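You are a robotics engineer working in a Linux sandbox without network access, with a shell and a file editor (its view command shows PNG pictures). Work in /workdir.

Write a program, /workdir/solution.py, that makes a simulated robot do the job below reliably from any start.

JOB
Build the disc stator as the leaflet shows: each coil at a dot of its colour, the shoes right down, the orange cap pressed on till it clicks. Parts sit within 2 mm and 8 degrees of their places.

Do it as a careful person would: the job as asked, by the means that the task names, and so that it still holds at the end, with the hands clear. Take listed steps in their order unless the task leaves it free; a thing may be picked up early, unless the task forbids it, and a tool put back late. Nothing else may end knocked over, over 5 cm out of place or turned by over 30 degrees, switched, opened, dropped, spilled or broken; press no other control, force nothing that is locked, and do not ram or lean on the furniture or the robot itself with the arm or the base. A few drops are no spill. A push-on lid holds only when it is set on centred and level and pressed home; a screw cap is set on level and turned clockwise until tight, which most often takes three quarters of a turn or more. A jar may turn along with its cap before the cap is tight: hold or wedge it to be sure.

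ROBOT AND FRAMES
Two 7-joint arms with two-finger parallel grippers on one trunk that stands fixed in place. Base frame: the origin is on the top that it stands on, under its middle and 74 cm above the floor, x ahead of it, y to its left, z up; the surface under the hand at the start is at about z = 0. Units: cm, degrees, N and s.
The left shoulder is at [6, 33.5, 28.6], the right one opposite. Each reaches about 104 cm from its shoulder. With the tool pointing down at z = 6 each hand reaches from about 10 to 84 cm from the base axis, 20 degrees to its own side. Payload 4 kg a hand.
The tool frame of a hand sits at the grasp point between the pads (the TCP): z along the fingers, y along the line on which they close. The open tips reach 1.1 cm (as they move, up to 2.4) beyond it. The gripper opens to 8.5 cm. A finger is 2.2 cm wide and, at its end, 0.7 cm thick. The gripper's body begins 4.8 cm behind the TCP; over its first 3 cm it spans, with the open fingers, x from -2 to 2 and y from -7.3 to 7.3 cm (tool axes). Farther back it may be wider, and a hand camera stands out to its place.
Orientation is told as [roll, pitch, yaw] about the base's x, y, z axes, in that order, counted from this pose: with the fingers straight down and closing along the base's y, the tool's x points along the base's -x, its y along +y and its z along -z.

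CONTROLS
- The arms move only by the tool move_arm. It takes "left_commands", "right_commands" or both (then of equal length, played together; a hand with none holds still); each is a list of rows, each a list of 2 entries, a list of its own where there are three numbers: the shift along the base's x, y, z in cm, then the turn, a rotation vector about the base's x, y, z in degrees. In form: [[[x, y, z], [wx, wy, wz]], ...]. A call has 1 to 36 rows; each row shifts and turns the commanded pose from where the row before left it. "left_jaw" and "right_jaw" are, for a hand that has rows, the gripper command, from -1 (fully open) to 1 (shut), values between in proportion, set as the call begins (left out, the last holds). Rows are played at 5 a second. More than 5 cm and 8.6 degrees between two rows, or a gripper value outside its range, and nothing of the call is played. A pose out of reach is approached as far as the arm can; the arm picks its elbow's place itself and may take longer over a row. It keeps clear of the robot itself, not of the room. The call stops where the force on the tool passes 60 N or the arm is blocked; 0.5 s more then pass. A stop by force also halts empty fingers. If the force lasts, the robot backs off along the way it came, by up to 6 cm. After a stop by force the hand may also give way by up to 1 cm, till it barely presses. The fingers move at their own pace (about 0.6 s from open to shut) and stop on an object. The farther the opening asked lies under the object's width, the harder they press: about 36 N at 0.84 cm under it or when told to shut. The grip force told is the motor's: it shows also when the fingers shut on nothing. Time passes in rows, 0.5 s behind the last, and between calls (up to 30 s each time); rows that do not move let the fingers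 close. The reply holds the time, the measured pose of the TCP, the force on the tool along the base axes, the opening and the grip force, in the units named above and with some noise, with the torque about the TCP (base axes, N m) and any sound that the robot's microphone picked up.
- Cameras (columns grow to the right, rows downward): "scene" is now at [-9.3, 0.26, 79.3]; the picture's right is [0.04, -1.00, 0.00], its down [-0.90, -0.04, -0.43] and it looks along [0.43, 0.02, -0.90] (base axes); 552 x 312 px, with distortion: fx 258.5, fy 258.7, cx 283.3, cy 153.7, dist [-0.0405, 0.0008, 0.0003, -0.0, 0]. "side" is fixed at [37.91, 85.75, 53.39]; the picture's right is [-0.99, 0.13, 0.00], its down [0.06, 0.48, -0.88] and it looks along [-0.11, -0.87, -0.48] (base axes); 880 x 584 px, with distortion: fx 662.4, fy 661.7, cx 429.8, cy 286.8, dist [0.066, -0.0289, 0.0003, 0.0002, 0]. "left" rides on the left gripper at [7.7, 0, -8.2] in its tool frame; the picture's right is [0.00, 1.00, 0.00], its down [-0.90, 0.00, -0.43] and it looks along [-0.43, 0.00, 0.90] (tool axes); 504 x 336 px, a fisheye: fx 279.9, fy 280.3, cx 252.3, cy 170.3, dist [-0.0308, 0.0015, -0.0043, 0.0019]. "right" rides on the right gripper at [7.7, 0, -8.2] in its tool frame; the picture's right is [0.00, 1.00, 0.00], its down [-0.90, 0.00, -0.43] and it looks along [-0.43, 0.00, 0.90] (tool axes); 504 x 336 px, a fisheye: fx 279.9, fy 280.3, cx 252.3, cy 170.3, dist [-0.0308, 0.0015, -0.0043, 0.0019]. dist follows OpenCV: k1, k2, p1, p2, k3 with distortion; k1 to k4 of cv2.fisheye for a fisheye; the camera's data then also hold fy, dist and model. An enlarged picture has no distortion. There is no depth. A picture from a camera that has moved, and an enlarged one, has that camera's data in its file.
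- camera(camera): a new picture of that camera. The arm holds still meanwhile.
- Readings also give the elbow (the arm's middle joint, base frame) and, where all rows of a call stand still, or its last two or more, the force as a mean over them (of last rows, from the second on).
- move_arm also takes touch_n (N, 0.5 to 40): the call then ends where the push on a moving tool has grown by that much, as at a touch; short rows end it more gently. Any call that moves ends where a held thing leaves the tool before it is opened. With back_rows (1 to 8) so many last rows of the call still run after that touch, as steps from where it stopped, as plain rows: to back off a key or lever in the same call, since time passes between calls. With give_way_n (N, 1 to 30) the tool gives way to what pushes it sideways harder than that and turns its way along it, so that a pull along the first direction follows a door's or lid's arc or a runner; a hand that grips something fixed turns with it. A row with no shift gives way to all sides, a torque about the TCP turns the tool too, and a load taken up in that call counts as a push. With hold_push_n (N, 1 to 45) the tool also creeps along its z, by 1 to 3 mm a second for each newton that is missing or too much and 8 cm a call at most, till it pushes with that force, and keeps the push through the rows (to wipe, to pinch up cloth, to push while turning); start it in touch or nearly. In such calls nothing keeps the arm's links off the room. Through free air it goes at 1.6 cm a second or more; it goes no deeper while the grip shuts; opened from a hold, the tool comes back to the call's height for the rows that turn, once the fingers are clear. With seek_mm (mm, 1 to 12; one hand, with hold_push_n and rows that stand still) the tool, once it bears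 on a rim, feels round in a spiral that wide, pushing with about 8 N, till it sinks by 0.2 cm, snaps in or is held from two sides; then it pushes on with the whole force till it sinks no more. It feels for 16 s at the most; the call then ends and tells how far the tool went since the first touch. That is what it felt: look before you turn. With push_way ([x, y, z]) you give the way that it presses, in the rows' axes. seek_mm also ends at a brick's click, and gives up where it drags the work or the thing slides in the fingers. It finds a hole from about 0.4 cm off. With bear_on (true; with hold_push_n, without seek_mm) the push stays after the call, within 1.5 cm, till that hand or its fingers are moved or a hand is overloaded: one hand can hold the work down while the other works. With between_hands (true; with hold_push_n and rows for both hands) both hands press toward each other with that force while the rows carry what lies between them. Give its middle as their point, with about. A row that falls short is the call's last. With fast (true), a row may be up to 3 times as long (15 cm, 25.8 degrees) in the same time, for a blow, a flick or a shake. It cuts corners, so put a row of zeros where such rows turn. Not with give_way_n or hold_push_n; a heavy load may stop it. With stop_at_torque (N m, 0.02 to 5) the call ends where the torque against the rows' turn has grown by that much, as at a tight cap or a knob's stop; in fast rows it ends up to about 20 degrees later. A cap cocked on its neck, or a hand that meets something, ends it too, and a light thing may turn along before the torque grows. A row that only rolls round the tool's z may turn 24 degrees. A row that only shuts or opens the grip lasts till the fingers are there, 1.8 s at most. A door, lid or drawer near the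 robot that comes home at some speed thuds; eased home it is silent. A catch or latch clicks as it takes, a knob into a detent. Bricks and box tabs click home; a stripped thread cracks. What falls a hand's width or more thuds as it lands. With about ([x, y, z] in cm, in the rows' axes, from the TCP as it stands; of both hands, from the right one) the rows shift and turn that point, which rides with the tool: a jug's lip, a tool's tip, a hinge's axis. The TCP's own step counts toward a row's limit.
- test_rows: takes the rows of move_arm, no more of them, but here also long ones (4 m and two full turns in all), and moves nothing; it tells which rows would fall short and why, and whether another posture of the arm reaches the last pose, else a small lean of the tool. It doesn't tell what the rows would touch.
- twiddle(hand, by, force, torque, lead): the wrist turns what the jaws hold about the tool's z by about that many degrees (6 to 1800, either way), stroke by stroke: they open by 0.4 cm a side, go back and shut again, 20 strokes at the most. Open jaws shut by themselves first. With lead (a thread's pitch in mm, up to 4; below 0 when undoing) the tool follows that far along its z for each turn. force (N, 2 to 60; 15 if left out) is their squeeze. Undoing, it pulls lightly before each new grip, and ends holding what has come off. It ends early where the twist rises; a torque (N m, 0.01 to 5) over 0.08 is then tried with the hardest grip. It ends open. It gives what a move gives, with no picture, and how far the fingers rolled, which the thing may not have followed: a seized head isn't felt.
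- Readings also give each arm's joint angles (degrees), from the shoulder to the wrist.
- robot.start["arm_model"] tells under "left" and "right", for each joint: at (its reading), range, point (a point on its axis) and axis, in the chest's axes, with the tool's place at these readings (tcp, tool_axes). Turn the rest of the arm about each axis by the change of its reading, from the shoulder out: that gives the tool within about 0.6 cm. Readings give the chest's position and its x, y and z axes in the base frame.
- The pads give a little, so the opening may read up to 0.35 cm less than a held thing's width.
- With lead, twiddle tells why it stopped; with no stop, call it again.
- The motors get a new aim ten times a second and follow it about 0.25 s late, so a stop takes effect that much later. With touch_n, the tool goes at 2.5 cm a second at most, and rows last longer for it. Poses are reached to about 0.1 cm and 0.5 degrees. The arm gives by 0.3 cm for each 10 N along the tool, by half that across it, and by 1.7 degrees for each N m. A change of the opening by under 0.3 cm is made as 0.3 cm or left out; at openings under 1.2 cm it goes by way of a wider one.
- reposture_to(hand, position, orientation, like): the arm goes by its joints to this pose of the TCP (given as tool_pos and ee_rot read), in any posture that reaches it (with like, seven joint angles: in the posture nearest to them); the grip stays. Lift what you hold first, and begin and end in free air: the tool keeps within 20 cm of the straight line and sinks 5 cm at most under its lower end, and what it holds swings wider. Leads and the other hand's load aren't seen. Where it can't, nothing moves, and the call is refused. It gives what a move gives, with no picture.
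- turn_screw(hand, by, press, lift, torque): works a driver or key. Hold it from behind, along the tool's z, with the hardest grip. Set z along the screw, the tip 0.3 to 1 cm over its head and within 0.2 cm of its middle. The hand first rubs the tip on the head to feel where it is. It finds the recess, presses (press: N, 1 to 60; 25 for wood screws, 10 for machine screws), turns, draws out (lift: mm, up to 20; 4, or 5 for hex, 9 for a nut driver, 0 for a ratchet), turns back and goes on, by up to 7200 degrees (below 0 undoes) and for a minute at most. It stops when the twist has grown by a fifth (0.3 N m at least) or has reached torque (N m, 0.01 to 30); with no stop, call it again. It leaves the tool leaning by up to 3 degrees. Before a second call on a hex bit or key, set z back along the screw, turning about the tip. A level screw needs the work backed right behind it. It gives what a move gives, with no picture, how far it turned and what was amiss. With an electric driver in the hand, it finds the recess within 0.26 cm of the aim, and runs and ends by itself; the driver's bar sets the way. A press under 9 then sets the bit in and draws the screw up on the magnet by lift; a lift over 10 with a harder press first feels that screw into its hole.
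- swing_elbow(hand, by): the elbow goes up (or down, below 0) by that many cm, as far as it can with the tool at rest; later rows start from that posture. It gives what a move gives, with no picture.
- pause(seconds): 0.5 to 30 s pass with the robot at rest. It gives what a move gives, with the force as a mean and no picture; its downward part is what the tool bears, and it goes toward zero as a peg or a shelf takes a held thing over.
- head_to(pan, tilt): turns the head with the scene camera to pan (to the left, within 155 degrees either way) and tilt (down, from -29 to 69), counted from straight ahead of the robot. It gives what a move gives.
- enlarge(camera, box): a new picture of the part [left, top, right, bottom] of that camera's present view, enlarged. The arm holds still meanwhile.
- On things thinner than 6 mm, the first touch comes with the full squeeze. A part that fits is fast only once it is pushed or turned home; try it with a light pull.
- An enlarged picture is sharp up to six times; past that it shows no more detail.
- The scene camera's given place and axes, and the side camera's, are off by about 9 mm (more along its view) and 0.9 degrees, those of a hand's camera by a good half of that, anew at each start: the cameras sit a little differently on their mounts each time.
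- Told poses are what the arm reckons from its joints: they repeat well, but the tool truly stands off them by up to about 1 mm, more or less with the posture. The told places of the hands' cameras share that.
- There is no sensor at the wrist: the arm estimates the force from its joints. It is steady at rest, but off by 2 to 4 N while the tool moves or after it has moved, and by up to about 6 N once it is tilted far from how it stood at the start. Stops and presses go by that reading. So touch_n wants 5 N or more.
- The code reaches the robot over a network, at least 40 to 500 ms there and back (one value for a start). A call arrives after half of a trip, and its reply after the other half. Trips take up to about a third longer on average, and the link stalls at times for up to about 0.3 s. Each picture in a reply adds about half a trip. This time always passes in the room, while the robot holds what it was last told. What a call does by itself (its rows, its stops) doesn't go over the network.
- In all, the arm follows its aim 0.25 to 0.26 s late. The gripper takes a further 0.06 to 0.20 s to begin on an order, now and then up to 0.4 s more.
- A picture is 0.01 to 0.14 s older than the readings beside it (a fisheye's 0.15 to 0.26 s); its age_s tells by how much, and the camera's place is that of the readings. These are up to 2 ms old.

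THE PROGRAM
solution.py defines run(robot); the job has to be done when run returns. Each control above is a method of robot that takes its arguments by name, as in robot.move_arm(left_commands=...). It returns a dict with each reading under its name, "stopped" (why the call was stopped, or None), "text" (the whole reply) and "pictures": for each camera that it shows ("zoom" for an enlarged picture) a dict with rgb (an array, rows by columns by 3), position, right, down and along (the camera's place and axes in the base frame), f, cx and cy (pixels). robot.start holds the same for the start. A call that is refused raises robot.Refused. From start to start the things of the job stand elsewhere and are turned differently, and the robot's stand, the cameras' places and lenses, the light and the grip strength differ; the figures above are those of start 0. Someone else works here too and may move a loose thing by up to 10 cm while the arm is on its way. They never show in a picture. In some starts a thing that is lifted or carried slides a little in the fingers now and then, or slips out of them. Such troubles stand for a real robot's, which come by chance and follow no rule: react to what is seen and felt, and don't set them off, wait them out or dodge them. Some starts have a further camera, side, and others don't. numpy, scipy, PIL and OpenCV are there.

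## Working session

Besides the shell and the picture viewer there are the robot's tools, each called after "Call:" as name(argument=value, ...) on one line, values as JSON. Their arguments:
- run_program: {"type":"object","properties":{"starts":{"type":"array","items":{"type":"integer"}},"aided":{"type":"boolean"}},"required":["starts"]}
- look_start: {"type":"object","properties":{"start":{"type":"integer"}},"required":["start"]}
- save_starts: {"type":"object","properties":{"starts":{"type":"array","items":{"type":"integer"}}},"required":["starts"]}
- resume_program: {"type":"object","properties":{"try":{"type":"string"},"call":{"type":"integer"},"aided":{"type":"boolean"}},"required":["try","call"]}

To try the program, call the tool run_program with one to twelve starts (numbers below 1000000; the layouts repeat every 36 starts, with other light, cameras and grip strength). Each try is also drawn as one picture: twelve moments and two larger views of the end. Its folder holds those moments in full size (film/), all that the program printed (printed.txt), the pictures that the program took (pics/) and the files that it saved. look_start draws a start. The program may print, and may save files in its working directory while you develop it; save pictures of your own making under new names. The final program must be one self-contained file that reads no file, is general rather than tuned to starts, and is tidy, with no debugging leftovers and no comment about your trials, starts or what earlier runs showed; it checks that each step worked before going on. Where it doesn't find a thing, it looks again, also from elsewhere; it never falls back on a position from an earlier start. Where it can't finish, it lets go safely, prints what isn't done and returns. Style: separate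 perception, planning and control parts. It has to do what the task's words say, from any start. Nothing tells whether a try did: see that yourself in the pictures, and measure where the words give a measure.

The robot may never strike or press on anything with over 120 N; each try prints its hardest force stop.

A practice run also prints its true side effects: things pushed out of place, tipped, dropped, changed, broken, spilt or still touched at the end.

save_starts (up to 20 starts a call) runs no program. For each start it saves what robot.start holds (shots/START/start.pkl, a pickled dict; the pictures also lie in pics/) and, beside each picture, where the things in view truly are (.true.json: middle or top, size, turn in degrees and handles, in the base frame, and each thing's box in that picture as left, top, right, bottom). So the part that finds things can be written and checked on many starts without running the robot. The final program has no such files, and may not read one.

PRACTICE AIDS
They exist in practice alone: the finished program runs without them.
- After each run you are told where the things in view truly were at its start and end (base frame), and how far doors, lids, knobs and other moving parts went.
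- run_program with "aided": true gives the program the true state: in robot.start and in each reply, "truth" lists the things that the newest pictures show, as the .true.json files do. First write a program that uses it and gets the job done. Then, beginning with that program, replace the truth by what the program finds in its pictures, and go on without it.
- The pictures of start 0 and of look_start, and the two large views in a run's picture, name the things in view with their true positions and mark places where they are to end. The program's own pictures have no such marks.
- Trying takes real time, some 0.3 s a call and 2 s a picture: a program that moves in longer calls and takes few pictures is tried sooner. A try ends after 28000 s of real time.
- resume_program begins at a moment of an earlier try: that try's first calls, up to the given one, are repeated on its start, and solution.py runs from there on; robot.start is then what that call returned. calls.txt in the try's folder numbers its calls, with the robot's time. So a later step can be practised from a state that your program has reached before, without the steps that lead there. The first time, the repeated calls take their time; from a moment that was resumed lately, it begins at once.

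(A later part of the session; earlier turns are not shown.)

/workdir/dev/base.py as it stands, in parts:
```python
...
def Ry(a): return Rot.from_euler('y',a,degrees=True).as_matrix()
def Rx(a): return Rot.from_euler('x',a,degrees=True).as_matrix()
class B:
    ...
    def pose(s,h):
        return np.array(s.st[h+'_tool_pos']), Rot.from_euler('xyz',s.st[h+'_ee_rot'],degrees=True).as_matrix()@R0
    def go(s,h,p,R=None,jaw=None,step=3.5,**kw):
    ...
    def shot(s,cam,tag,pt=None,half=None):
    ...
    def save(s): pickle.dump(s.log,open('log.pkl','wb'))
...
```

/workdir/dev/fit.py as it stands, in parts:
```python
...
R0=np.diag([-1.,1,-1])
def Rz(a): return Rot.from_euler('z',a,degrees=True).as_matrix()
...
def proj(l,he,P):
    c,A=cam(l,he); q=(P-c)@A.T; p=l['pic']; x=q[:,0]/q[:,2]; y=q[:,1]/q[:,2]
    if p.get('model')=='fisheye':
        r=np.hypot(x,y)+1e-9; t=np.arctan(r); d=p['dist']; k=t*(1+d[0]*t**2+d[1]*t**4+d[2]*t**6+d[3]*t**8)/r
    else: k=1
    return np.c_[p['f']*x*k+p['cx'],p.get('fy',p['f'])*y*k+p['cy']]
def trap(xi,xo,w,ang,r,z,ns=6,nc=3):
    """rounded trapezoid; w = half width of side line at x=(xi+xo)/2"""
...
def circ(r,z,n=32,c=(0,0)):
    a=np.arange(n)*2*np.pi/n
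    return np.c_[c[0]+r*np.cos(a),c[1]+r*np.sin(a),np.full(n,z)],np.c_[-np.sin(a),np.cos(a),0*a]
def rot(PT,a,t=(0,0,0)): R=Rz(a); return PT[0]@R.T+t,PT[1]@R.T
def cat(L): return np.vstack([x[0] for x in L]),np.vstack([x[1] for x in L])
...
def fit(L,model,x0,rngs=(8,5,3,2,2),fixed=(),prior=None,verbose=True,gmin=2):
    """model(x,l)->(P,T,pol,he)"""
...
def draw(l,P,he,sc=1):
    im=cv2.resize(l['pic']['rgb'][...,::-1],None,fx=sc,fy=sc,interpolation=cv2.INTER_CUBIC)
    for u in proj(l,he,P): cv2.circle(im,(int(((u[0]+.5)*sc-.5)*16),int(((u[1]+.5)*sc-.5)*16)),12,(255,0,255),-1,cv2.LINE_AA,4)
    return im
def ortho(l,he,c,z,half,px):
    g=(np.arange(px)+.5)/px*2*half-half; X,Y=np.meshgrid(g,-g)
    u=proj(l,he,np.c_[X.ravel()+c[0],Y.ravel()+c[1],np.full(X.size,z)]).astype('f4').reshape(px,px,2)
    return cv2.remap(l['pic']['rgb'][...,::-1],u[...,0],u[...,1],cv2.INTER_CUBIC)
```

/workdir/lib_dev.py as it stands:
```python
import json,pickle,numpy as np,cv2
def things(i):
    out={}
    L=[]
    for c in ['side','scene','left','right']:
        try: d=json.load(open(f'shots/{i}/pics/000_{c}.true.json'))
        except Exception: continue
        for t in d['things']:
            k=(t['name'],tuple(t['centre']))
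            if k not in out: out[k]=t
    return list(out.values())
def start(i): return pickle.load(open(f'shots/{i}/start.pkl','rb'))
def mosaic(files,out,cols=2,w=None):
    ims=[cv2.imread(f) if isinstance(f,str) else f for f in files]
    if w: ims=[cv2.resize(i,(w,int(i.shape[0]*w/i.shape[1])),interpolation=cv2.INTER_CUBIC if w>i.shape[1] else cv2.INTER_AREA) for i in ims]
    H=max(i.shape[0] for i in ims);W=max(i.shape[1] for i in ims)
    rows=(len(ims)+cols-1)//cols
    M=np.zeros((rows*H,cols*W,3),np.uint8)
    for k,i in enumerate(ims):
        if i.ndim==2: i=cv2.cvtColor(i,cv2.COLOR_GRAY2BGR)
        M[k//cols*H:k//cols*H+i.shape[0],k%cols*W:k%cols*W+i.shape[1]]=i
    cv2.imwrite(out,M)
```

View /tmp/a.png

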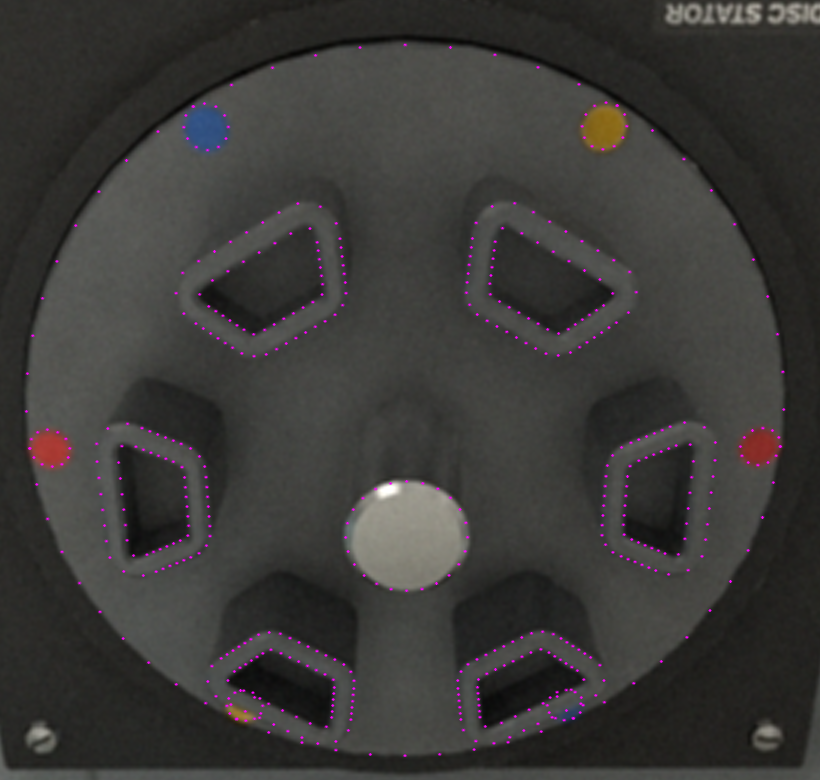

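```bash
cd /workdir; cat > dev/g3.py <<'E'
import sys; sys.path[:0]=['.','dev']
from fit import *; from lib_dev import *
L=pickle.load(open('runs/004_start0/log.pkl','rb'))
HK=['dx','dy','dz','rx','ry','rz']
HE={}
for hand in('right','left'):
    Y=[l for l in L if l['tag']=='yoke' and l['cam']==hand]
    x=pickle.load(open(f'/tmp/x_{hand}.pkl','rb')); pr={}
    for i,l in enumerate(Y):
        l['i']=i
        for a in 'xyz': x[f'e{i}{a}']=0; pr[f'e{i}{a}']=(0,.02)
    def model(x,l):
        parts=[];pol=[]; o=np.array([x['X'],x['Y'],0])+[x[f'e{l["i"]}{a}'] for a in 'xyz']
        for k in range(6):
            a=30+60*k
            for p,sg in((trap(x['xi'],x['xo'],x['w'],x['ang'],x['r'],x['zt']),-1),(trap(x['sxi'],x['sxo'],x['sw'],x['ang'],x['sr'],x['zt'],nc=1),1),(circ(x['rd'],x['zp'],12,(x['Rd'],0)),0)):
                parts.append(rot(p,a,o)); pol+=[sg*-1]*len(p[0])
        for p in(circ(x['R'],x['zp'],60),circ(x['rp'],x['zpost'],24)):
            parts.append(rot(p,0,o)); pol+=[1]*len(p[0])
        P,T=cat(parts); return P,T,np.array(pol),np.array([x[k] for k in HK])
    x['Rd']=6.6; x['zp']=1.4
    x=fit(Y,model,x,fixed=['Rd','zp'],rngs=(4,2,2),prior=pr); HE[hand]=np.array([x[k] for k in HK])
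pickle.dump(HE,open('/tmp/he0.pkl','wb'))
ims=[]
def part(tag,mk,x,fixed,rngs=(20,12,6,4,3)):
    Y=[l for l in L if l['tag']==tag]; pr={}
    for i,l in enumerate(Y):
        l['i']=i
        for a in 'xyz': x[f'e{i}{a}']=0; pr[f'e{i}{a}']=(0,.01)
    def model(x,l):
        P,T=rot(cat(mk(x)),x['yaw'],np.array([x['X'],x['Y'],0])+[x[f'e{l["i"]}{a}'] for a in 'xyz']); return P,T,None,HE[l['cam']]
    x=fit(Y,model,x,fixed=[k for k in x if k not in('X','Y','yaw')]+fixed,rngs=rngs[:2],verbose=False)
    print(tag); x=fit(Y,model,x,fixed=fixed,rngs=rngs[2:],prior=pr)
    P,T,_,he=model(x,Y[1]); u=proj(Y[1],he,P).mean(0).astype(int)*2; ims.append(draw(Y[1],P,he,2)[u[1]-300:u[1]+260,u[0]-300:u[0]+300])
part('coil',lambda x:[trap(-x['h'],x['h'],x['w'],x['ang'],x['r'],x['z']),trap(-x['ih']+x['o'],x['ih']+x['o'],x['iw'],x['ang'],x['ir'],x['z'])],dict(X=29.8,Y=-26.8,yaw=172,h=1.62,w=2.1,ang=24,r=1.25,z=2.2,ih=1.0,iw=1.4,ir=.55,o=0),[])
part('ring',lambda x:[circ(x['r'],x['z']),circ(x['ri'],x['z']),circ(x['R'],x['zf'])],dict(X=42.9,Y=.4,yaw=0,r=1.4,ri=1.0,z=1.3,R=2.4,zf=.2),['yaw'])
part('cap',lambda x:[circ(x['r'],x['z'])],dict(X=50.4,Y=-30,yaw=0,r=1.35,z=1.5),['yaw'])
part('disc',lambda x:[circ(x['R'],x['z'],64),circ(x['r'],x['zh']),circ(x['ri'],x['zh'])]+[rot(trap(x['xi'],x['xo'],x['w'],x['ang'],x['rr'],x['z']),60*k) for k in range(6)],dict(X=40,Y=18.5,yaw=-73,R=6.,z=.2,r=1.45,ri=1.,zh=1.4,xi=3.2,xo=5.2,w=1.4,ang=24,rr=.6),[],(10,6,4,3,2))
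mosaic(ims,'/tmp/a.png',2)
E
python3 dev/g3.py | sed "s/'e[0-9][xyz]': [-0-9.]*,\? \?//g"
cat > dev/e2.py <<'E'
def run(robot):
    b=B(robot)
    b.go('left',[33,50,32])
    h='right'
    p=[30.6,24,2.0]
    b.go(h,[30,20,16],R0)
    for yaw,z,dx in[(0,6,-4),(0,4.5,0),(60,5,0),(120,5,0)]:
        b.go(h,[p[0]-dx,p[1],z],Rz(yaw)@R0)
        b.shot(h,'trayshoe',p,2.4)
    b.go(h,[24.6,33,7],Rz(90)@R0); b.shot(h,'socket',[24.6,35,1.5],2)
    b.go(h,[26,28,20],Rz(90)@R0); b.shot(h,'tray')
    b.go(h,[24.6,24,8],Rz(0)@R0,jaw=-.1)
    print(b.st['text'])
    b.go(h,[24.6,24,3.9]); b.shot('side','fing',[24.6,24,5],5)
    for j in(.0,.2,.3,.5,.7,1,-.1):
        b.go(h,[24.6,24,6],jaw=j); b.st=robot.pause(seconds=.5); print(j,b.st['right_opening'])
    b.go(h,[24.6,24,6],jaw=1)
    b.go(h,[24.6,24,2.5],touch_n=6); print(b.st['text'])
    b.go(h,[24.6,24,6]); b.go(h,[24.6,24,6],jaw=-.1)
    b.go(h,[24.6,24,3.7]); b.go(h,[24.6,24,3.7],jaw=1); b.shot(h,'held',[24.6,24,2.],2.4); b.shot('side','fing',[24.6,24,5],5)
    b.go(h,[24.6,24,8]); b.shot(h,'held',[24.6,24,6.3],2.4); b.shot('side','held',[24.6,24,6.3],2)
    b.go(h,[24.6,24,14],Rx(60)@R0); b.shot('side','held',np.array([24.6,24,14])+Rx(60)@[0,0,-2],2)
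    b.go(h,[24.6,24,14],Rx(60)@Rz(90)@R0); b.shot('side','held',np.array([24.6,24,14])+Rx(60)@[0,0,-2],2)
    b.go(h,[30,10,14],R0); b.shot('side','hand',[28,10,22],13)
    b.go(h,[30,10,14],Rz(90)@R0); b.shot('side','hand',[30,10,22],13)
    print(robot.test_rows(right_commands=[[[-25,-15,-8],[0,0,0]]])['text'])
    r=robot.test_rows(right_commands=[[[60,-15,-8],[0,0,0]]]); print({k:v for k,v in r.items() if k not in('truth',)})
    b.save()
E
cat dev/base.py dev/e2.py > solution.py
```

```text
{'dx': 0.585, 'dy': -0.2, 'dz': -0.035, 'rx': -0.088, 'ry': 0.526, 'rz': 0.122, 'X': 29.2, 'Y': 2.112, 'xi': 3.309, 'xo': 5.086, 'w': 1.277, 'ang': 24.328, 'r': 0.521, 'zt': 3.856, 'sxi': 3.666, 'sxo': 4.73, 'sw': 0.89, 'sr': 0.176, 'rd': 0.373, 'Rd': 6.6, 'zp': 1.4, 'R': 6.971, 'rp': 0.955, 'zpost': 5.233, }
med [0.3, 0.25, 0.3, 0.26, 0.33, 0.26, 0.27, 0.27]
{'dx': 0.094, 'dy': 0.102, 'dz': -0.403, 'rx': 0.072, 'ry': 0.377, 'rz': 0.035, 'X': 29.109, 'Y': 1.98, 'xi': 3.32, 'xo': 5.082, 'w': 1.275, 'ang': 24.368, 'r': 0.516, 'zt': 3.873, 'sxi': 3.664, 'sxo': 4.726, 'sw': 0.885, 'sr': 0.18, 'rd': 0.375, 'Rd': 6.6, 'zp': 1.4, 'R': 6.976, 'rp': 0.955, 'zpost': 5.251, }
med [0.3, 0.34, 0.33, 0.29]
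coil
{'X': 29.862, 'Y': -26.767, 'yaw': 171.519, 'h': 1.601, 'w': 2.078, 'ang': 23.664, 'r': 1.249, 'z': 2.273, 'ih': 0.968, 'iw': 1.387, 'ir': 0.624, 'o': -0.014, }
med [0.11, 0.35, 0.36]
ring
{'X': 42.966, 'Y': 0.548, 'yaw': 0.0, 'r': 1.408, 'ri': 1.001, 'z': 1.286, 'R': 2.4, 'zf': 0.288, }
med [0.25, 0.38, 0.34]
cap
{'X': 50.401, 'Y': -29.869, 'yaw': 0.0, 'r': 1.355, 'z': 1.511, }
med [0.15, 0.18, 0.19]
disc
{'X': 39.941, 'Y': 18.474, 'yaw': -73.039, 'R': 6.069, 'z': 0.266, 'r': 1.494, 'ri': 0.985, 'zh': 1.363, 'xi': 3.274, 'xo': 5.14, 'w': 1.326, 'ang': 23.95, 'rr': 0.563, }
med [0.12, 0.12, 0.14]
```

View /tmp/a.png

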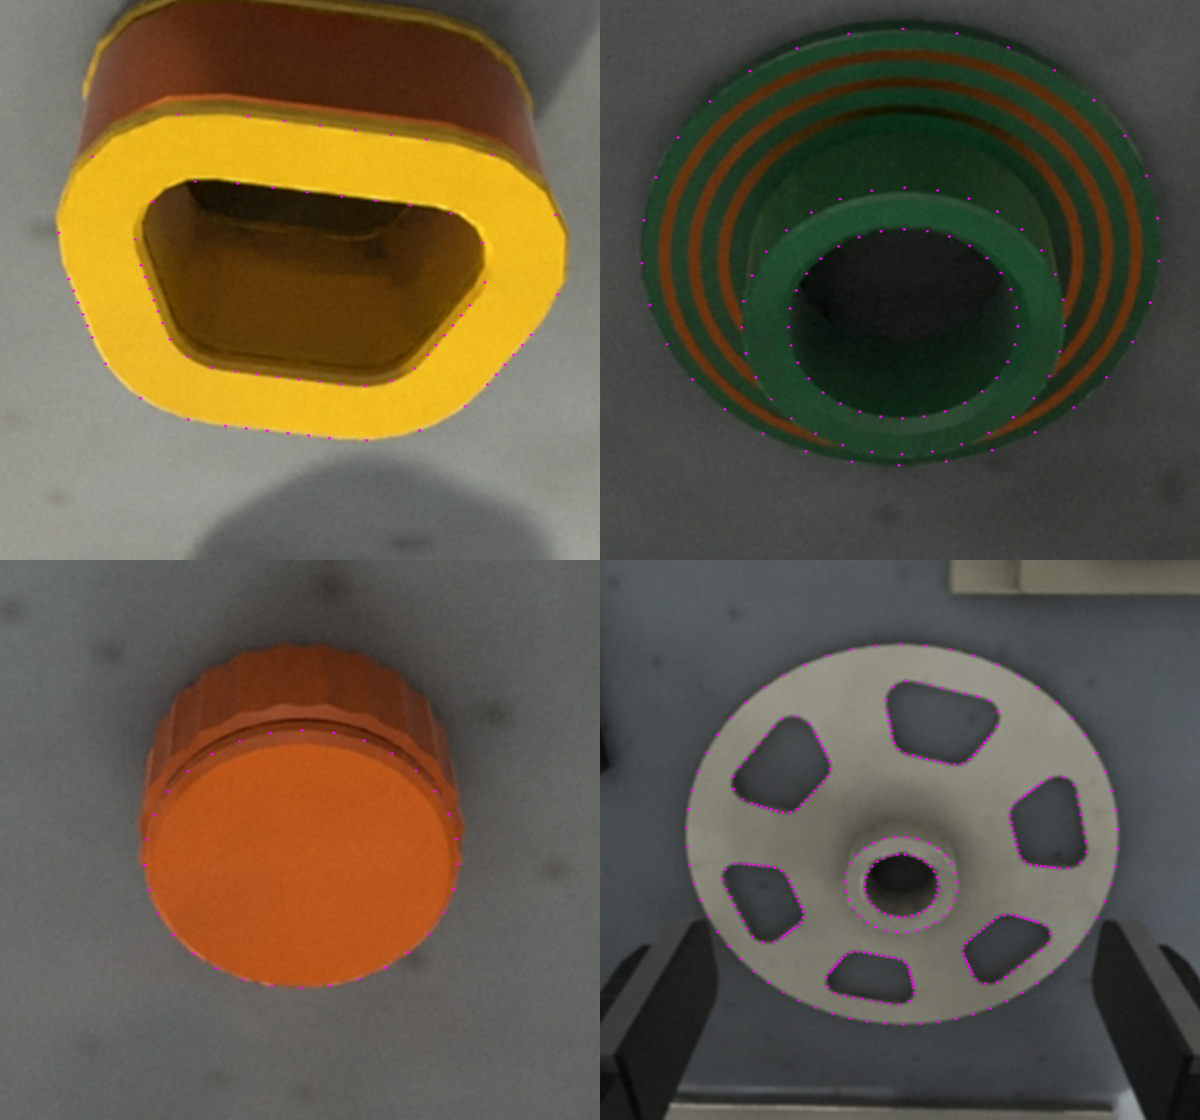

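Call:
run_program(starts=[0], aided=true)

```text
start 0: the program ran to its end; ended at 85 s after 52 calls; force stops 0; side effects: ds shoe5 is still touched; picture: runs/005_start0/film.png
truly, at the start (base frame, cm): insulating disc middle [40.0, 18.5, 0.7], turned -73.0 degrees; red coil middle [12.6, -6.0, 1.1], turned 61.0 degrees; pole shoe middle [30.6, 35.0, 1.3], turned 0.0 degrees; yellow coil middle [29.8, -26.8, 1.1], turned 172.0 degrees; pole shoe middle [30.6, 29.5, 1.3], turned 0.0 degrees; blue coil middle [13.6, -26.5, 1.1], turned -112.0 degrees; pole shoe middle [30.6, 24.0, 1.3], turned 0.0 degrees; red coil middle [39.2, -27.4, 1.1], turned -29.0 degrees; pole shoe middle [15.7, 40.3, 0.9], turned -122.0 degrees; yellow coil middle [17.9, -39.6, 1.1], turned -53.0 degrees; pole shoe middle [24.6, 29.5, 1.3], turned 0.0 degrees; blue coil middle [40.2, -16.6, 1.1], turned 161.0 degrees; pole shoe middle [24.6, 24.0, 1.3], turned 0.0 degrees; connection ring middle [42.9, 0.4, 0.7], turned -12.0 degrees; lock cap middle [50.4, -30.0, 0.8], turned -129.0 degrees; leaflet middle [59.3, 5.1, 13.3], turned -91.0 degrees
truly, at the end (base frame, cm): insulating disc middle [40.0, 18.5, 0.7], turned -73.0 degrees; red coil middle [12.6, -6.0, 1.1], turned 61.0 degrees; pole shoe middle [30.6, 35.0, 1.3], turned 0.0 degrees; yellow coil middle [29.8, -26.8, 1.1], turned 172.0 degrees; pole shoe middle [30.6, 29.5, 1.3], turned 0.0 degrees; blue coil middle [13.6, -26.5, 1.1], turned -112.0 degrees; pole shoe middle [30.6, 24.0, 1.3], turned 0.0 degrees; red coil middle [39.2, -27.4, 1.1], turned -29.0 degrees; pole shoe middle [15.7, 40.3, 0.9], turned -122.0 degrees; yellow coil middle [17.9, -39.6, 1.1], turned -53.0 degrees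; pole shoe middle [24.6, 29.5, 1.3], turned 0.0 degrees; blue coil middle [40.2, -16.6, 1.1], turned 161.0 degrees; pole shoe middle [30.1, 10.0, 11.6], turned 90.0 degrees; connection ring middle [42.9, 0.4, 0.7], turned -12.0 degrees; lock cap middle [50.4, -30.0, 0.8], turned -129.0 degrees; toothed stator yoke middle [29.2, 2.0, 3.0], turned -90.0 degrees
ded pose now lies on the row's line, as far along as the tool got
time: 56.4
left_tool_pos: [33.03, 50.02, 31.99]
left_ee_rot: [0.0, 0.0, 0.0]
left_force: [-0.5, 0.4, 0.3]
left_torque: [0.03, -0.09, -0.07]
left_opening: 8.5
left_grip_force: 0.0
left_joint angles: [-98.1, 30.1, -98.7, 100.6, 29.9, 85.1, 175.3]
left_elbow: [1.8, 53.2, 65.31]
right_tool_pos: [24.6, 24.04, 4.61]
right_ee_rot: [0.2, -0.1, 0.0]
right_force: [-0.6, -1.6, 1.4]
right_torque: [0.42, -0.11, 0.12]
right_opening: 0.0
right_grip_force: 27.9
right_joint angles: [43.8, 82.4, -87.3, 69.1, 82.0, 90.1, 67.3]
right_elbow: [36.8, -4.99, 34.79]
right joints allow a turn about the tool's z of: [250.0, -100.0]
chest position: [-0.0, 0.0, 28.59]
chest axes: [[1.0, 0.0, 0.0], [0.0, 1.0, 0.0], [0.0, 0.0, 1.0]]
head pan, tilt: [2.2, 64.3]
stopped in row 1 (right hand): the force on the tool changed by as much as was asked; the commanded pose now lies on the row's line, as far along as the tool got
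right t 57.6 goal [24.6 24.   6. ] err [ 0.01 -0.07  0.03] [ 0.   0.1 -0.1] F [-0.7, -0.8, -1.1] open 0.0 28.3 
right t 59.3 goal [24.6 24.   6. ] err [ 0.01  0.01 -0.02] [0. 0. 0.] F [-1.5, -0.6, -1.0] open 4.65 0.1 
right t 60.6 goal [24.6 24.   3.7] err [-0.02  0.03 -0.07] [0. 0. 0.] F [-0.9, -2.7, -1.3] open 4.65 0.1 
right t 62.7 goal [24.6 24.   3.7] err [ 0.03 -0.01  0.04] [-0.   0.   0.1] F [-1.5, -4.0, -1.7] open 3.57 35.6 
right t 65.6 goal [24.6 24.   8. ] err [0.02 0.   0.03] [ 0.  -0.  -0.1] F [0.7, -0.2, -1.5] open 3.57 35.5 
right t 70.0 goal [24.6 24.  14. ] err [ 0.   -0.05 -0.01] [ 0.2  0.2 -0. ] F [-0.1, -2.7, 1.9] open 3.57 36.1 
right t 74.0 goal [24.6 24.  14. ] err [-0.01  0.03 -0.03] [ 0.1 -0.1 -0.2] F [2.5, -0.1, 0.3] open 3.57 36.1 
right t 78.7 goal [30 10 14] err [ 0.   -0.04  0.02] [-0.3 -0.   0.2] F [-1.8, -0.4, -0.8] open 3.57 35.8 
right t 82.7 goal [30 10 14] err [ 0.1  -0.02 -0.04] [0.1 0.2 0.1] F [0.8, -2.3, -2.4] open 3.57 35.6 
right hand would fall short: row 1 (row 1: the arm would meet the robot's body; short by 2.6 cm and 0.0 degrees; no clear posture reaches the last pose from here)
{'stopped': None, 'text': 'right hand would fall short: row 1 (row 1: joint 7 at its end (1 is at the shoulder); short by 47.5 cm and 0.0 degrees; no clear posture reaches the last pose from here)', 'right hand would fall short': 'row 1 (row 1: joint 7 at its end (1 is at the shoulder); short by 47.5 cm and 0.0 degrees; no clear posture reaches the last pose from here)', 'pictures': {}}
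```

```bash
cd /workdir; grep -v "^left_\|^right_\|^chest" runs/005_start0/printed.txt | grep -v "right t" | head -14 | cut -c1-100; python3 -c "
from lib_dev import *
L=pickle.load(open('runs/005_start0/log.pkl','rb'))
print([(i,l['tag'],l['cam']) for i,l in enumerate(L)])
def f(l):
    im=l['pic']['rgb'][...,::-1]
    if im.shape[1]==880: im=cv2.resize(im[:,150:730],(504,504),interpolation=cv2.INTER_AREA)
    return np.clip(im*1.4,0,255).astype('u1')
mosaic([f(L[i]) for i in (1,2,4,7,8,9,10,11,12,13,14,5)],'/tmp/a.png',4,400)
"
```

```text
left t 4.5 goal [33 50 32] err [ 0.03  0.02 -0.01] [0. 0. 0.] F [-0.6, 0.2, 0.2] open 8.5 0.0 
time: 29.4
right joints allow a turn about the tool's z of: [250.0, -100.0]
head pan, tilt: [2.2, 64.3]
0.0 4.2
0.2 3.39
0.3 3.01
0.5 2.13
0.7 1.33
1 0.0
-0.1 4.65
time: 56.4
right joints allow a turn about the tool's z of: [250.0, -100.0]
head pan, tilt: [2.2, 64.3]
[(0, 'trayshoe', 'right'), (1, 'trayshoe', 'right'), (2, 'trayshoe', 'right'), (3, 'trayshoe', 'right'), (4, 'socket', 'right'), (5, 'tray', 'right'), (6, 'fing', 'side'), (7, 'held', 'right'), (8, 'fing', 'side'), (9, 'held', 'right'), (10, 'held', 'side'), (11, 'held', 'side'), (12, 'held', 'side'), (13, 'hand', 'side'), (14, 'hand', 'side')]
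```

View /tmp/a.png

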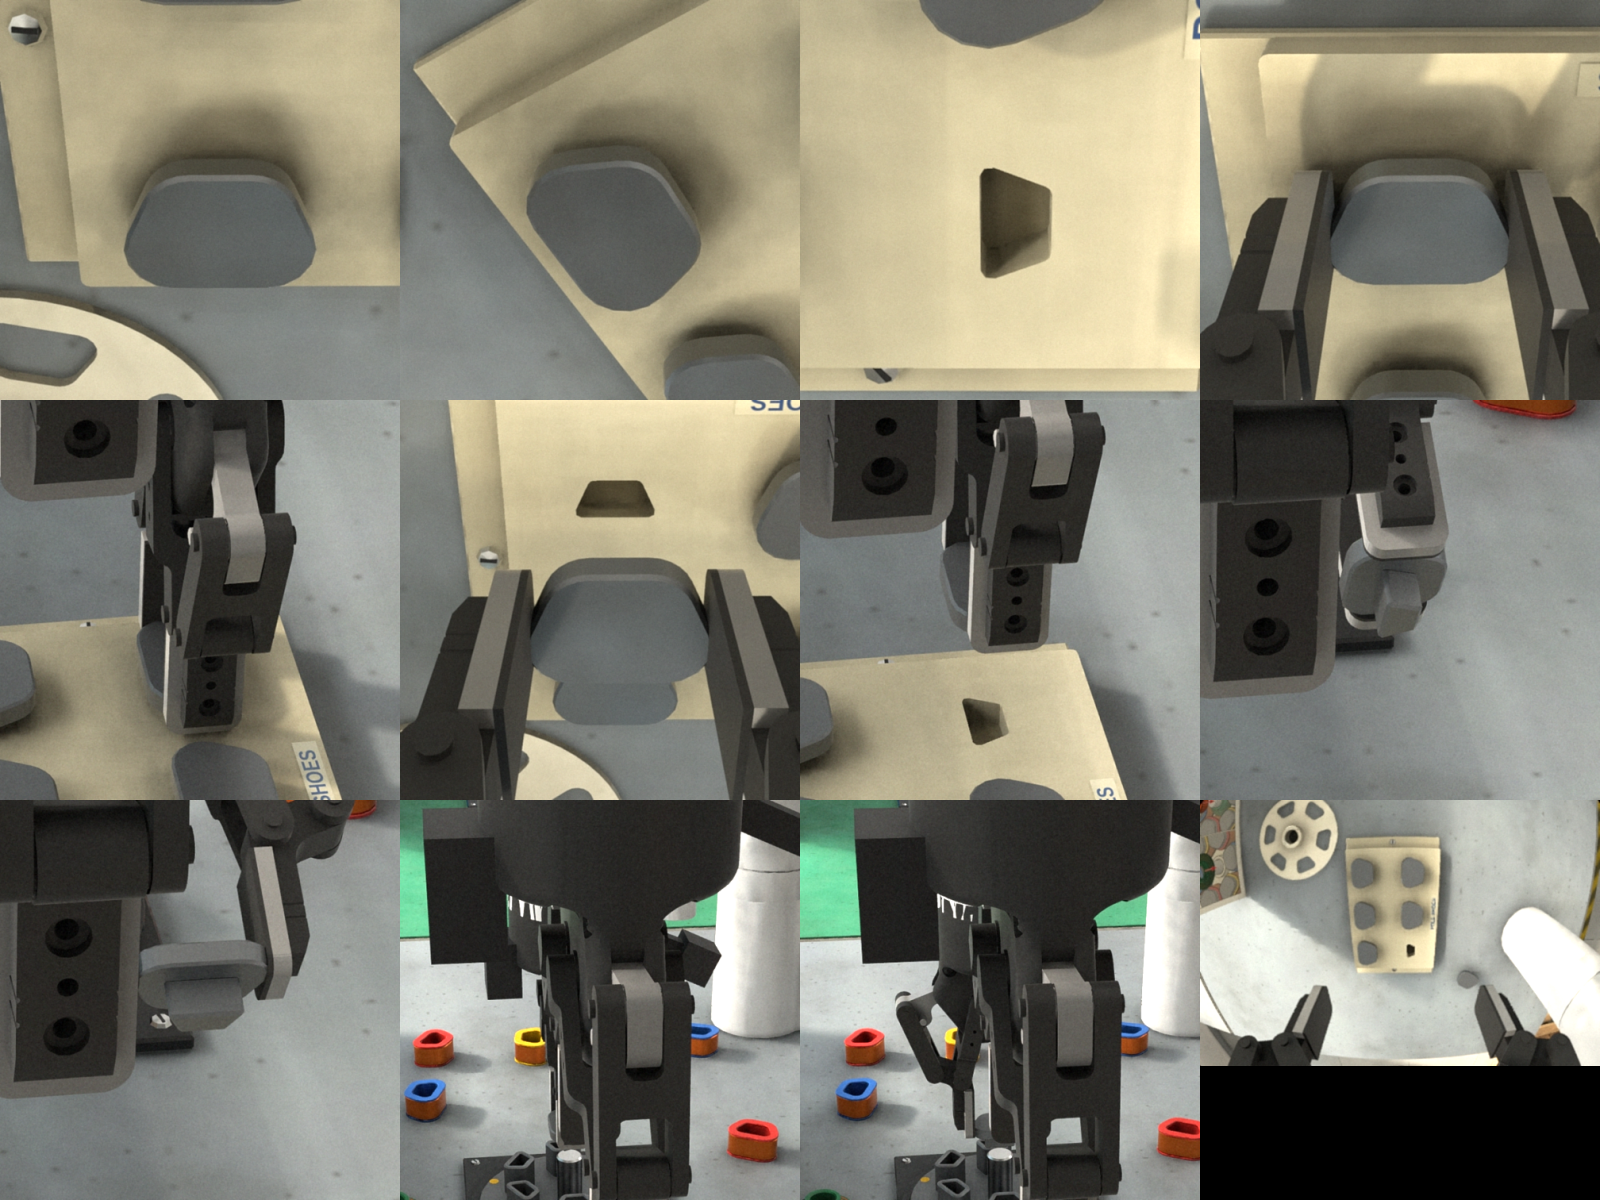

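```bash
cd /workdir
cat > dev/g4.py <<'E'
import sys; sys.path[:0]=['.','dev']
from fit import *; from lib_dev import *
L=pickle.load(open('runs/005_start0/log.pkl','rb')); HE=pickle.load(open('/tmp/he0.pkl','rb'))
Y=L[:4]
def model(x,l):
    P,T=rot(trap(-x['h'],x['h'],x['w'],x['ang'],x['r'],x['z']),x['yaw'],np.array([x['X'],x['Y'],0])); return P,T,None,HE['right']
x=dict(X=30.6,Y=24.1,yaw=0,h=1.25,w=1.7,ang=24,r=.9,z=2.2)
x=fit(Y,model,x,fixed=['h','w','ang','r','z'],rngs=(15,8),verbose=False)
x=fit(Y,model,x,rngs=(5,4,3))
ims=[]
for l in Y[:3]:
    im=np.clip(ortho(l,HE['right'],(x['X'],x['Y']),x['z'],2.5,500)*1.8,0,255).astype('u1')
    for P in (model(x,l)[0],):
      for p in P: cv2.circle(im,(int((p[0]-x['X'])*100+250),int(250-(p[1]-x['Y'])*100)),1,(255,0,255),-1)
    ims.append(im)
mosaic(ims,'/tmp/a.png',3)
E
python3 dev/g4.py
cat > dev/e3.py <<'E'
def run(robot):
    b=B(robot); h='right'; f=open('track.txt','w')
    b.go('left',[60,55,32])
    b.shot('side','body',[0,0,14],22); b.shot('side','body',[6,33,14],22)
    b.go(h,[30,-5,30],Rz(180)@R0@Ry(-10)); b.shot(h,'body')
    b.go(h,[29.2,2,12],Rz(30)@R0)
    p0=b.pose(h)[0]; cmd=np.zeros(3)
    def mv(d,n=1,z=0,**kw):
        nonlocal cmd
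        b.st=robot.move_arm(right_commands=[[[x/n for x in d],[0,0,0]]]*n+[[[0,0,0],[0,0,0]]]*z,**kw); cmd=cmd+d
        print(d,n,z,b.st['time'],np.round(b.pose(h)[0]-p0-cmd,2),b.st['right_ee_rot'],b.st['right_force'],file=f)
    mv([0,0,0]);mv([0,0,0]);mv([0,0,-2]);mv([0,0,0]);mv([0,0,0],z=5)
    for k in range(4): mv([.03,0,0])
    for k in range(4): mv([-.03,0,0])
    for k in range(4): mv([0,.03,0])
    for k in range(4): mv([0,-.03,0])
    for k in range(4): mv([0,0,-.3])
    for k in range(2): mv([0,0,2],4)
    for k in range(2): mv([0,0,-2],4,touch_n=8)
    for k in range(2): mv([0,0,2],1)
    for k in range(3): mv([0,0,-1],4,z=3)
    for k in range(3): mv([3,0,0],1)
    for k in range(3): mv([-3,0,0],1)
    b.go(h,[35,20,14],R0,jaw=0); b.shot('side','hand',[33,20,22],13)
    b.go(h,[35,20,14],Rz(90)@R0); b.shot('side','hand',[35,20,22],13); b.shot('side','hand',[35,20,14],4)
    b.go(h,[30.6,35,8],Rz(90)@R0,jaw=0); b.go(h,[30.6,35,4]);b.go(h,[30.6,35,4],jaw=1);b.go(h,[30.6,35,8])
    b.go(h,[36,35,18],Rx(61)@Rz(90)@R0); b.shot('side','held',np.array([36,35,18])+Rx(61)@[0,0,-2.5],2)
    b.go(h,[36,35,18],Rx(-29)@Rz(90)@R0); b.shot('side','held',np.array([36,35,18])+Rx(-29)@[0,0,-2.5],2)
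    b.save()
E
cat dev/base.py dev/e3.py > solution.py
```

```text
{'X': 30.571, 'Y': 24.119, 'yaw': -0.269, 'h': 1.334, 'w': 1.763, 'ang': 23.213, 'r': 0.946, 'z': 2.234}
med [0.56, 0.25, 0.22, 0.61]
```

View /tmp/a.png

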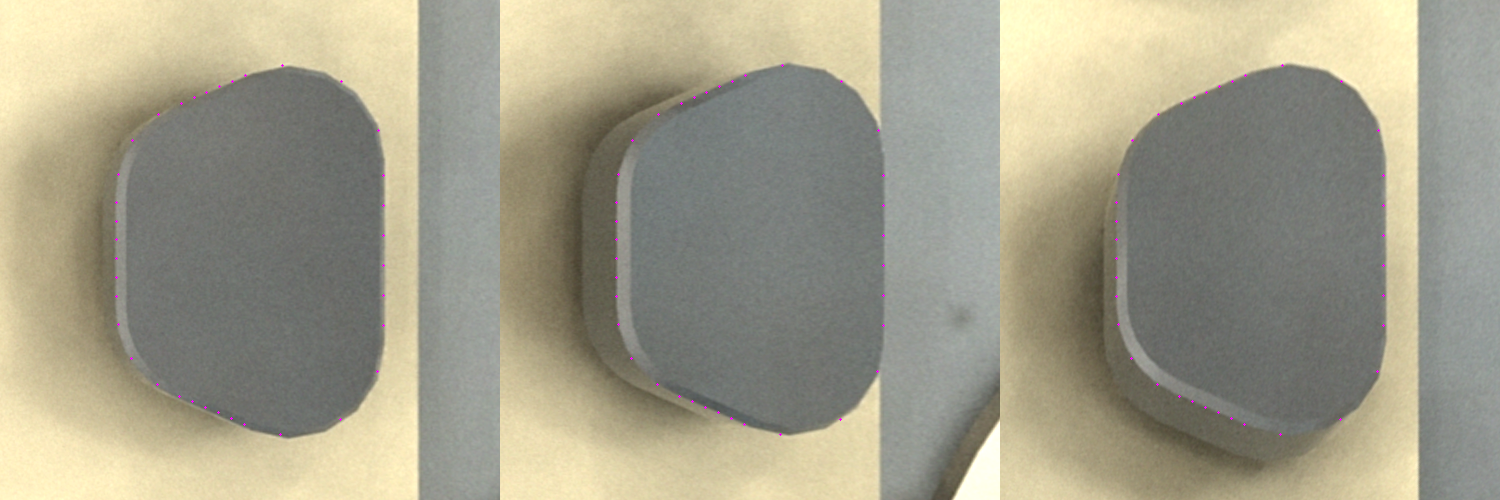

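Call:
run_program(starts=[0])

```text
start 0: the program ran to its end; ended at 93 s after 59 calls; force stops 0; side effects: none; picture: runs/006_start0/film.png
truly, at the start (base frame, cm): insulating disc middle [40.0, 18.5, 0.7], turned -73.0 degrees; red coil middle [12.6, -6.0, 1.1], turned 61.0 degrees; pole shoe middle [30.6, 35.0, 1.3], turned 0.0 degrees; yellow coil middle [29.8, -26.8, 1.1], turned 172.0 degrees; pole shoe middle [30.6, 29.5, 1.3], turned 0.0 degrees; blue coil middle [13.6, -26.5, 1.1], turned -112.0 degrees; pole shoe middle [30.6, 24.0, 1.3], turned 0.0 degrees; red coil middle [39.2, -27.4, 1.1], turned -29.0 degrees; pole shoe middle [15.7, 40.3, 0.9], turned -122.0 degrees; yellow coil middle [17.9, -39.6, 1.1], turned -53.0 degrees; pole shoe middle [24.6, 29.5, 1.3], turned 0.0 degrees; blue coil middle [40.2, -16.6, 1.1], turned 161.0 degrees; pole shoe middle [24.6, 24.0, 1.3], turned 0.0 degrees; connection ring middle [42.9, 0.4, 0.7], turned -12.0 degrees; lock cap middle [50.4, -30.0, 0.8], turned -129.0 degrees; leaflet middle [59.3, 5.1, 13.3], turned -91.0 degrees
truly, at the end (base frame, cm): insulating disc middle [40.0, 18.5, 0.7], turned -73.0 degrees; red coil middle [12.6, -6.0, 1.1], turned 61.0 degrees; pole shoe middle [30.6, 35.0, 1.3], turned 0.0 degrees; yellow coil middle [29.8, -26.8, 1.1], turned 172.0 degrees; pole shoe middle [30.6, 29.5, 1.3], turned 0.0 degrees; blue coil middle [13.6, -26.5, 1.1], turned -112.0 degrees; pole shoe middle [30.6, 24.0, 1.3], turned 0.0 degrees; red coil middle [39.2, -27.4, 1.1], turned -29.0 degrees; pole shoe middle [15.7, 40.3, 0.9], turned -122.0 degrees; yellow coil middle [17.9, -39.6, 1.1], turned -53.0 degrees; pole shoe middle [24.6, 29.5,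 1.3], turned 0.0 degrees; blue coil middle [40.2, -16.6, 1.1], turned 161.0 degrees; pole shoe middle [24.6, 24.0, 1.3], turned 0.0 degrees; connection ring middle [42.9, 0.4, 0.7], turned -12.0 degrees; lock cap middle [50.4, -30.0, 0.8], turned -129.0 degrees; toothed stator yoke middle [29.2, 2.0, 3.0], turned -90.0 degrees
left t 4.3 goal [60 55 32] err [-0.07 -0.06  0.11] [0. 0. 0.] F [-0.7, -0.1, 0.6] open 8.5 0.0 
right t 9.7 goal [30 -5 30] err [ 5.64 -4.66  0.85] [ -6.7   0.1 -78.2] F [-0.3, -1.3, -0.3] open 8.5 0.0 
right t 13.4 goal [29.2  2.  12. ] err [-0.12  0.09  0.02] [-0.1  0.   0. ] F [-3.6, -2.2, 0.0] open 8.5 0.0 
right t 70.5 goal [35 20 14] err [0.05 0.02 0.04] [-0.2  0.1  0.1] F [-1.0, -1.0, -0.4] open 4.23 0.0 
right t 74.5 goal [35 20 14] err [-0.01  0.03 -0.02] [-0.1  0.5 -0.1] F [-2.2, -1.9, -1.3] open 4.23 0.2 
right t 78.1 goal [30.6 35.   8. ] err [ 2.34 -7.97  3.13] [ 0.1 -0.   0. ] F [-0.5, -1.7, -2.5] open 4.23 0.1 
right t 79.2 goal [30.6 35.   4. ] err [ 2.28 -7.63  6.7 ] [-0.  -0.  -0.5] F [-0.1, -1.2, -1.8] open 4.23 0.0 
right t 80.9 goal [30.6 35.   4. ] err [ 2.22 -7.29  6.36] [ 0.1 -0.1 -0.3] F [0.0, -1.7, 0.4] open 0.0 28.5 
right t 82.2 goal [30.6 35.   8. ] err [ 2.11 -7.1   2.24] [-0.  -0.  -0.1] F [-0.1, -1.0, -0.6] open 0.0 28.8 
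right t 84.8 goal [36 35 18] err [0.02 0.1  0.04] [-0.  -0.  -0.1] F [-0.6, -3.3, 3.0] open 0.0 28.7 
right t 92.1 goal [36 35 18] err [-0.07 -0.09 -0.03] [36.2 -0.1 -0.2] F [-0.2, -2.0, -0.1] open 0.0 28.6
```

```bash
cd /workdir; cat runs/006_start0/track.txt;  python3 -c "
from lib_dev import *
L=pickle.load(open('runs/006_start0/log.pkl','rb'))
print([(i,l['tag'],l['cam'],l['pic']['f']) for i,l in enumerate(L)])
def f(l):
    im=l['pic']['rgb'][...,::-1]
    if im.shape[1]==880: im=im[:,150:730]
    return np.clip(im*1.4,0,255).astype('u1')
mosaic([f(L[i]) for i in (0,1,3,4,5,6)],'/tmp/a.png',3,500)
"
```

```text
[0, 0, 0] 1 0 14.6 [ 0.02 -0.02  0.04] [0.0, 0.1, 30.1] [-3.6, -2.2, 0.0]
[0, 0, 0] 1 0 15.7 [ 0.02 -0.02  0.04] [0.0, 0.1, 30.1] [-3.7, -2.2, 0.0]
[0, 0, -2] 1 0 16.9 [0.06 0.01 0.03] [-0.1, 0.1, 30.1] [-0.9, 0.0, -1.1]
[0, 0, 0] 1 0 18.0 [0.08 0.01 0.08] [0.0, 0.0, 30.1] [-0.9, 0.0, -1.3]
[0, 0, 0] 1 5 20.3 [0.08 0.01 0.07] [0.0, 0.1, 30.1] [-0.8, -0.1, -1.2]
[0.03, 0, 0] 1 0 21.5 [0.05 0.01 0.07] [0.0, 0.1, 30.1] [-0.9, 0.0, -1.2]
[0.03, 0, 0] 1 0 22.7 [0.02 0.01 0.07] [0.0, 0.1, 30.1] [-0.8, 0.0, -1.2]
[0.03, 0, 0] 1 0 24.0 [0.08 0.   0.07] [0.0, 0.1, 30.1] [-1.1, -0.5, -1.8]
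[0.03, 0, 0] 1 0 25.2 [ 0.04 -0.01  0.07] [0.0, 0.1, 30.1] [-1.1, -0.5, -1.8]
[-0.03, 0, 0] 1 0 26.3 [ 0.07 -0.01  0.07] [0.0, 0.1, 30.1] [-1.2, -0.5, -1.8]
[-0.03, 0, 0] 1 0 27.5 [ 0.1  -0.01  0.07] [0.0, 0.1, 30.1] [-1.1, -0.5, -1.8]
[-0.03, 0, 0] 1 0 28.9 [0.02 0.01 0.08] [0.0, 0.0, 30.1] [-0.8, -0.2, -2.0]
[-0.03, 0, 0] 1 0 30.0 [0.06 0.01 0.09] [0.0, 0.1, 30.1] [-0.7, -0.2, -2.0]
[0, 0.03, 0] 1 0 31.1 [ 0.06 -0.02  0.09] [0.0, 0.1, 30.1] [-0.8, -0.2, -2.0]
[0, 0.03, 0] 1 0 32.2 [ 0.06 -0.05  0.09] [0.0, 0.1, 30.1] [-0.8, -0.2, -2.0]
[0, 0.03, 0] 1 0 33.5 [0.08 0.01 0.07] [0.0, 0.1, 30.1] [0.0, -0.4, -2.0]
[0, 0.03, 0] 1 0 34.7 [ 0.07 -0.03  0.07] [0.0, 0.1, 30.1] [0.0, -0.5, -2.0]
[0, -0.03, 0] 1 0 35.9 [0.07 0.   0.07] [0.0, 0.1, 30.1] [0.0, -0.4, -1.9]
[0, -0.03, 0] 1 0 37.0 [0.07 0.03 0.07] [0.0, 0.1, 30.1] [0.0, -0.5, -2.0]
[0, -0.03, 0] 1 0 38.2 [ 0.06 -0.02  0.07] [0.0, 0.0, 30.1] [0.0, 0.6, -1.8]
[0, -0.03, 0] 1 0 39.4 [0.06 0.01 0.07] [0.0, 0.1, 30.1] [0.0, 0.6, -1.8]
[0, 0, -0.3] 1 0 40.6 [ 0.06 -0.01  0.1 ] [0.0, 0.1, 30.1] [-0.1, 0.2, -2.7]
[0, 0, -0.3] 1 0 41.8 [ 0.06 -0.01  0.06] [0.0, 0.1, 30.1] [-1.0, -0.7, -2.8]
[0, 0, -0.3] 1 0 43.0 [0.05 0.01 0.05] [0.0, 0.1, 30.1] [-1.0, 0.4, -1.3]
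[0, 0, -0.3] 1 0 44.1 [0.08 0.03 0.03] [0.0, 0.0, 30.1] [-0.7, -0.3, -0.7]
[0, 0, 2] 4 0 45.9 [0.05 0.   0.13] [0.0, 0.0, 30.1] [-1.3, 0.5, -0.5]
[0, 0, 2] 4 0 47.6 [0.02 0.   0.07] [0.0, 0.0, 30.1] [0.1, -1.1, -1.7]
[0, 0, -2] 4 0 49.4 [ 0.03 -0.01  0.08] [0.0, 0.1, 30.1] [0.4, -0.4, -1.5]
[0, 0, -2] 4 0 51.2 [ 0.06 -0.02  0.09] [-0.1, 0.1, 30.1] [0.0, 0.4, 1.4]
[0, 0, 2] 1 0 52.4 [ 0.   -0.05  0.12] [0.0, 0.0, 30.1] [0.7, -1.8, -1.6]
[0, 0, 2] 1 0 53.6 [ 0.01 -0.03  0.11] [0.0, 0.0, 30.1] [-0.8, -1.6, -0.3]
[0, 0, -1] 4 3 56.0 [ 0.04 -0.01  0.07] [0.0, 0.1, 30.1] [-2.0, -0.4, -0.5]
[0, 0, -1] 4 3 58.4 [0.07 0.   0.11] [0.0, 0.1, 30.1] [-0.6, 0.1, -0.7]
[0, 0, -1] 4 3 60.8 [ 0.01 -0.03  0.08] [0.0, 0.0, 30.1] [-1.7, -1.2, 0.3]
[3, 0, 0] 1 0 62.0 [ 0.06 -0.05  0.11] [0.1, 0.2, 30.1] [-1.2, -3.1, -0.5]
[3, 0, 0] 1 0 63.1 [ 0.06 -0.12  0.  ] [0.0, 0.2, 30.1] [-1.1, -1.4, 0.5]
[3, 0, 0] 1 0 64.5 [ 0.1  -0.04  0.09] [0.0, 0.1, 30.0] [-1.3, -2.9, -1.9]
[-3, 0, 0] 1 0 65.7 [-0.02 -0.09  0.03] [-0.1, -0.1, 30.1] [0.2, 0.0, -1.5]
[-3, 0, 0] 1 0 67.0 [ 0.02 -0.03  0.08] [-0.1, -0.1, 30.1] [1.1, -0.5, -2.5]
[-3, 0, 0] 1 0 68.1 [ 0.01 -0.03  0.03] [-0.1, -0.1, 30.1] [-0.6, -1.5, -0.8]
[(0, 'body', 'side', 1343.9), (1, 'body', 'side', 970.2), (2, 'body', 'right', 279.9), (3, 'hand', 'side', 1631.4), (4, 'hand', 'side', 1632.0), (5, 'hand', 'side', 3959.5), (6, 'held', 'side', 3972.9), (7, 'held', 'side', 3929.9)]
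```

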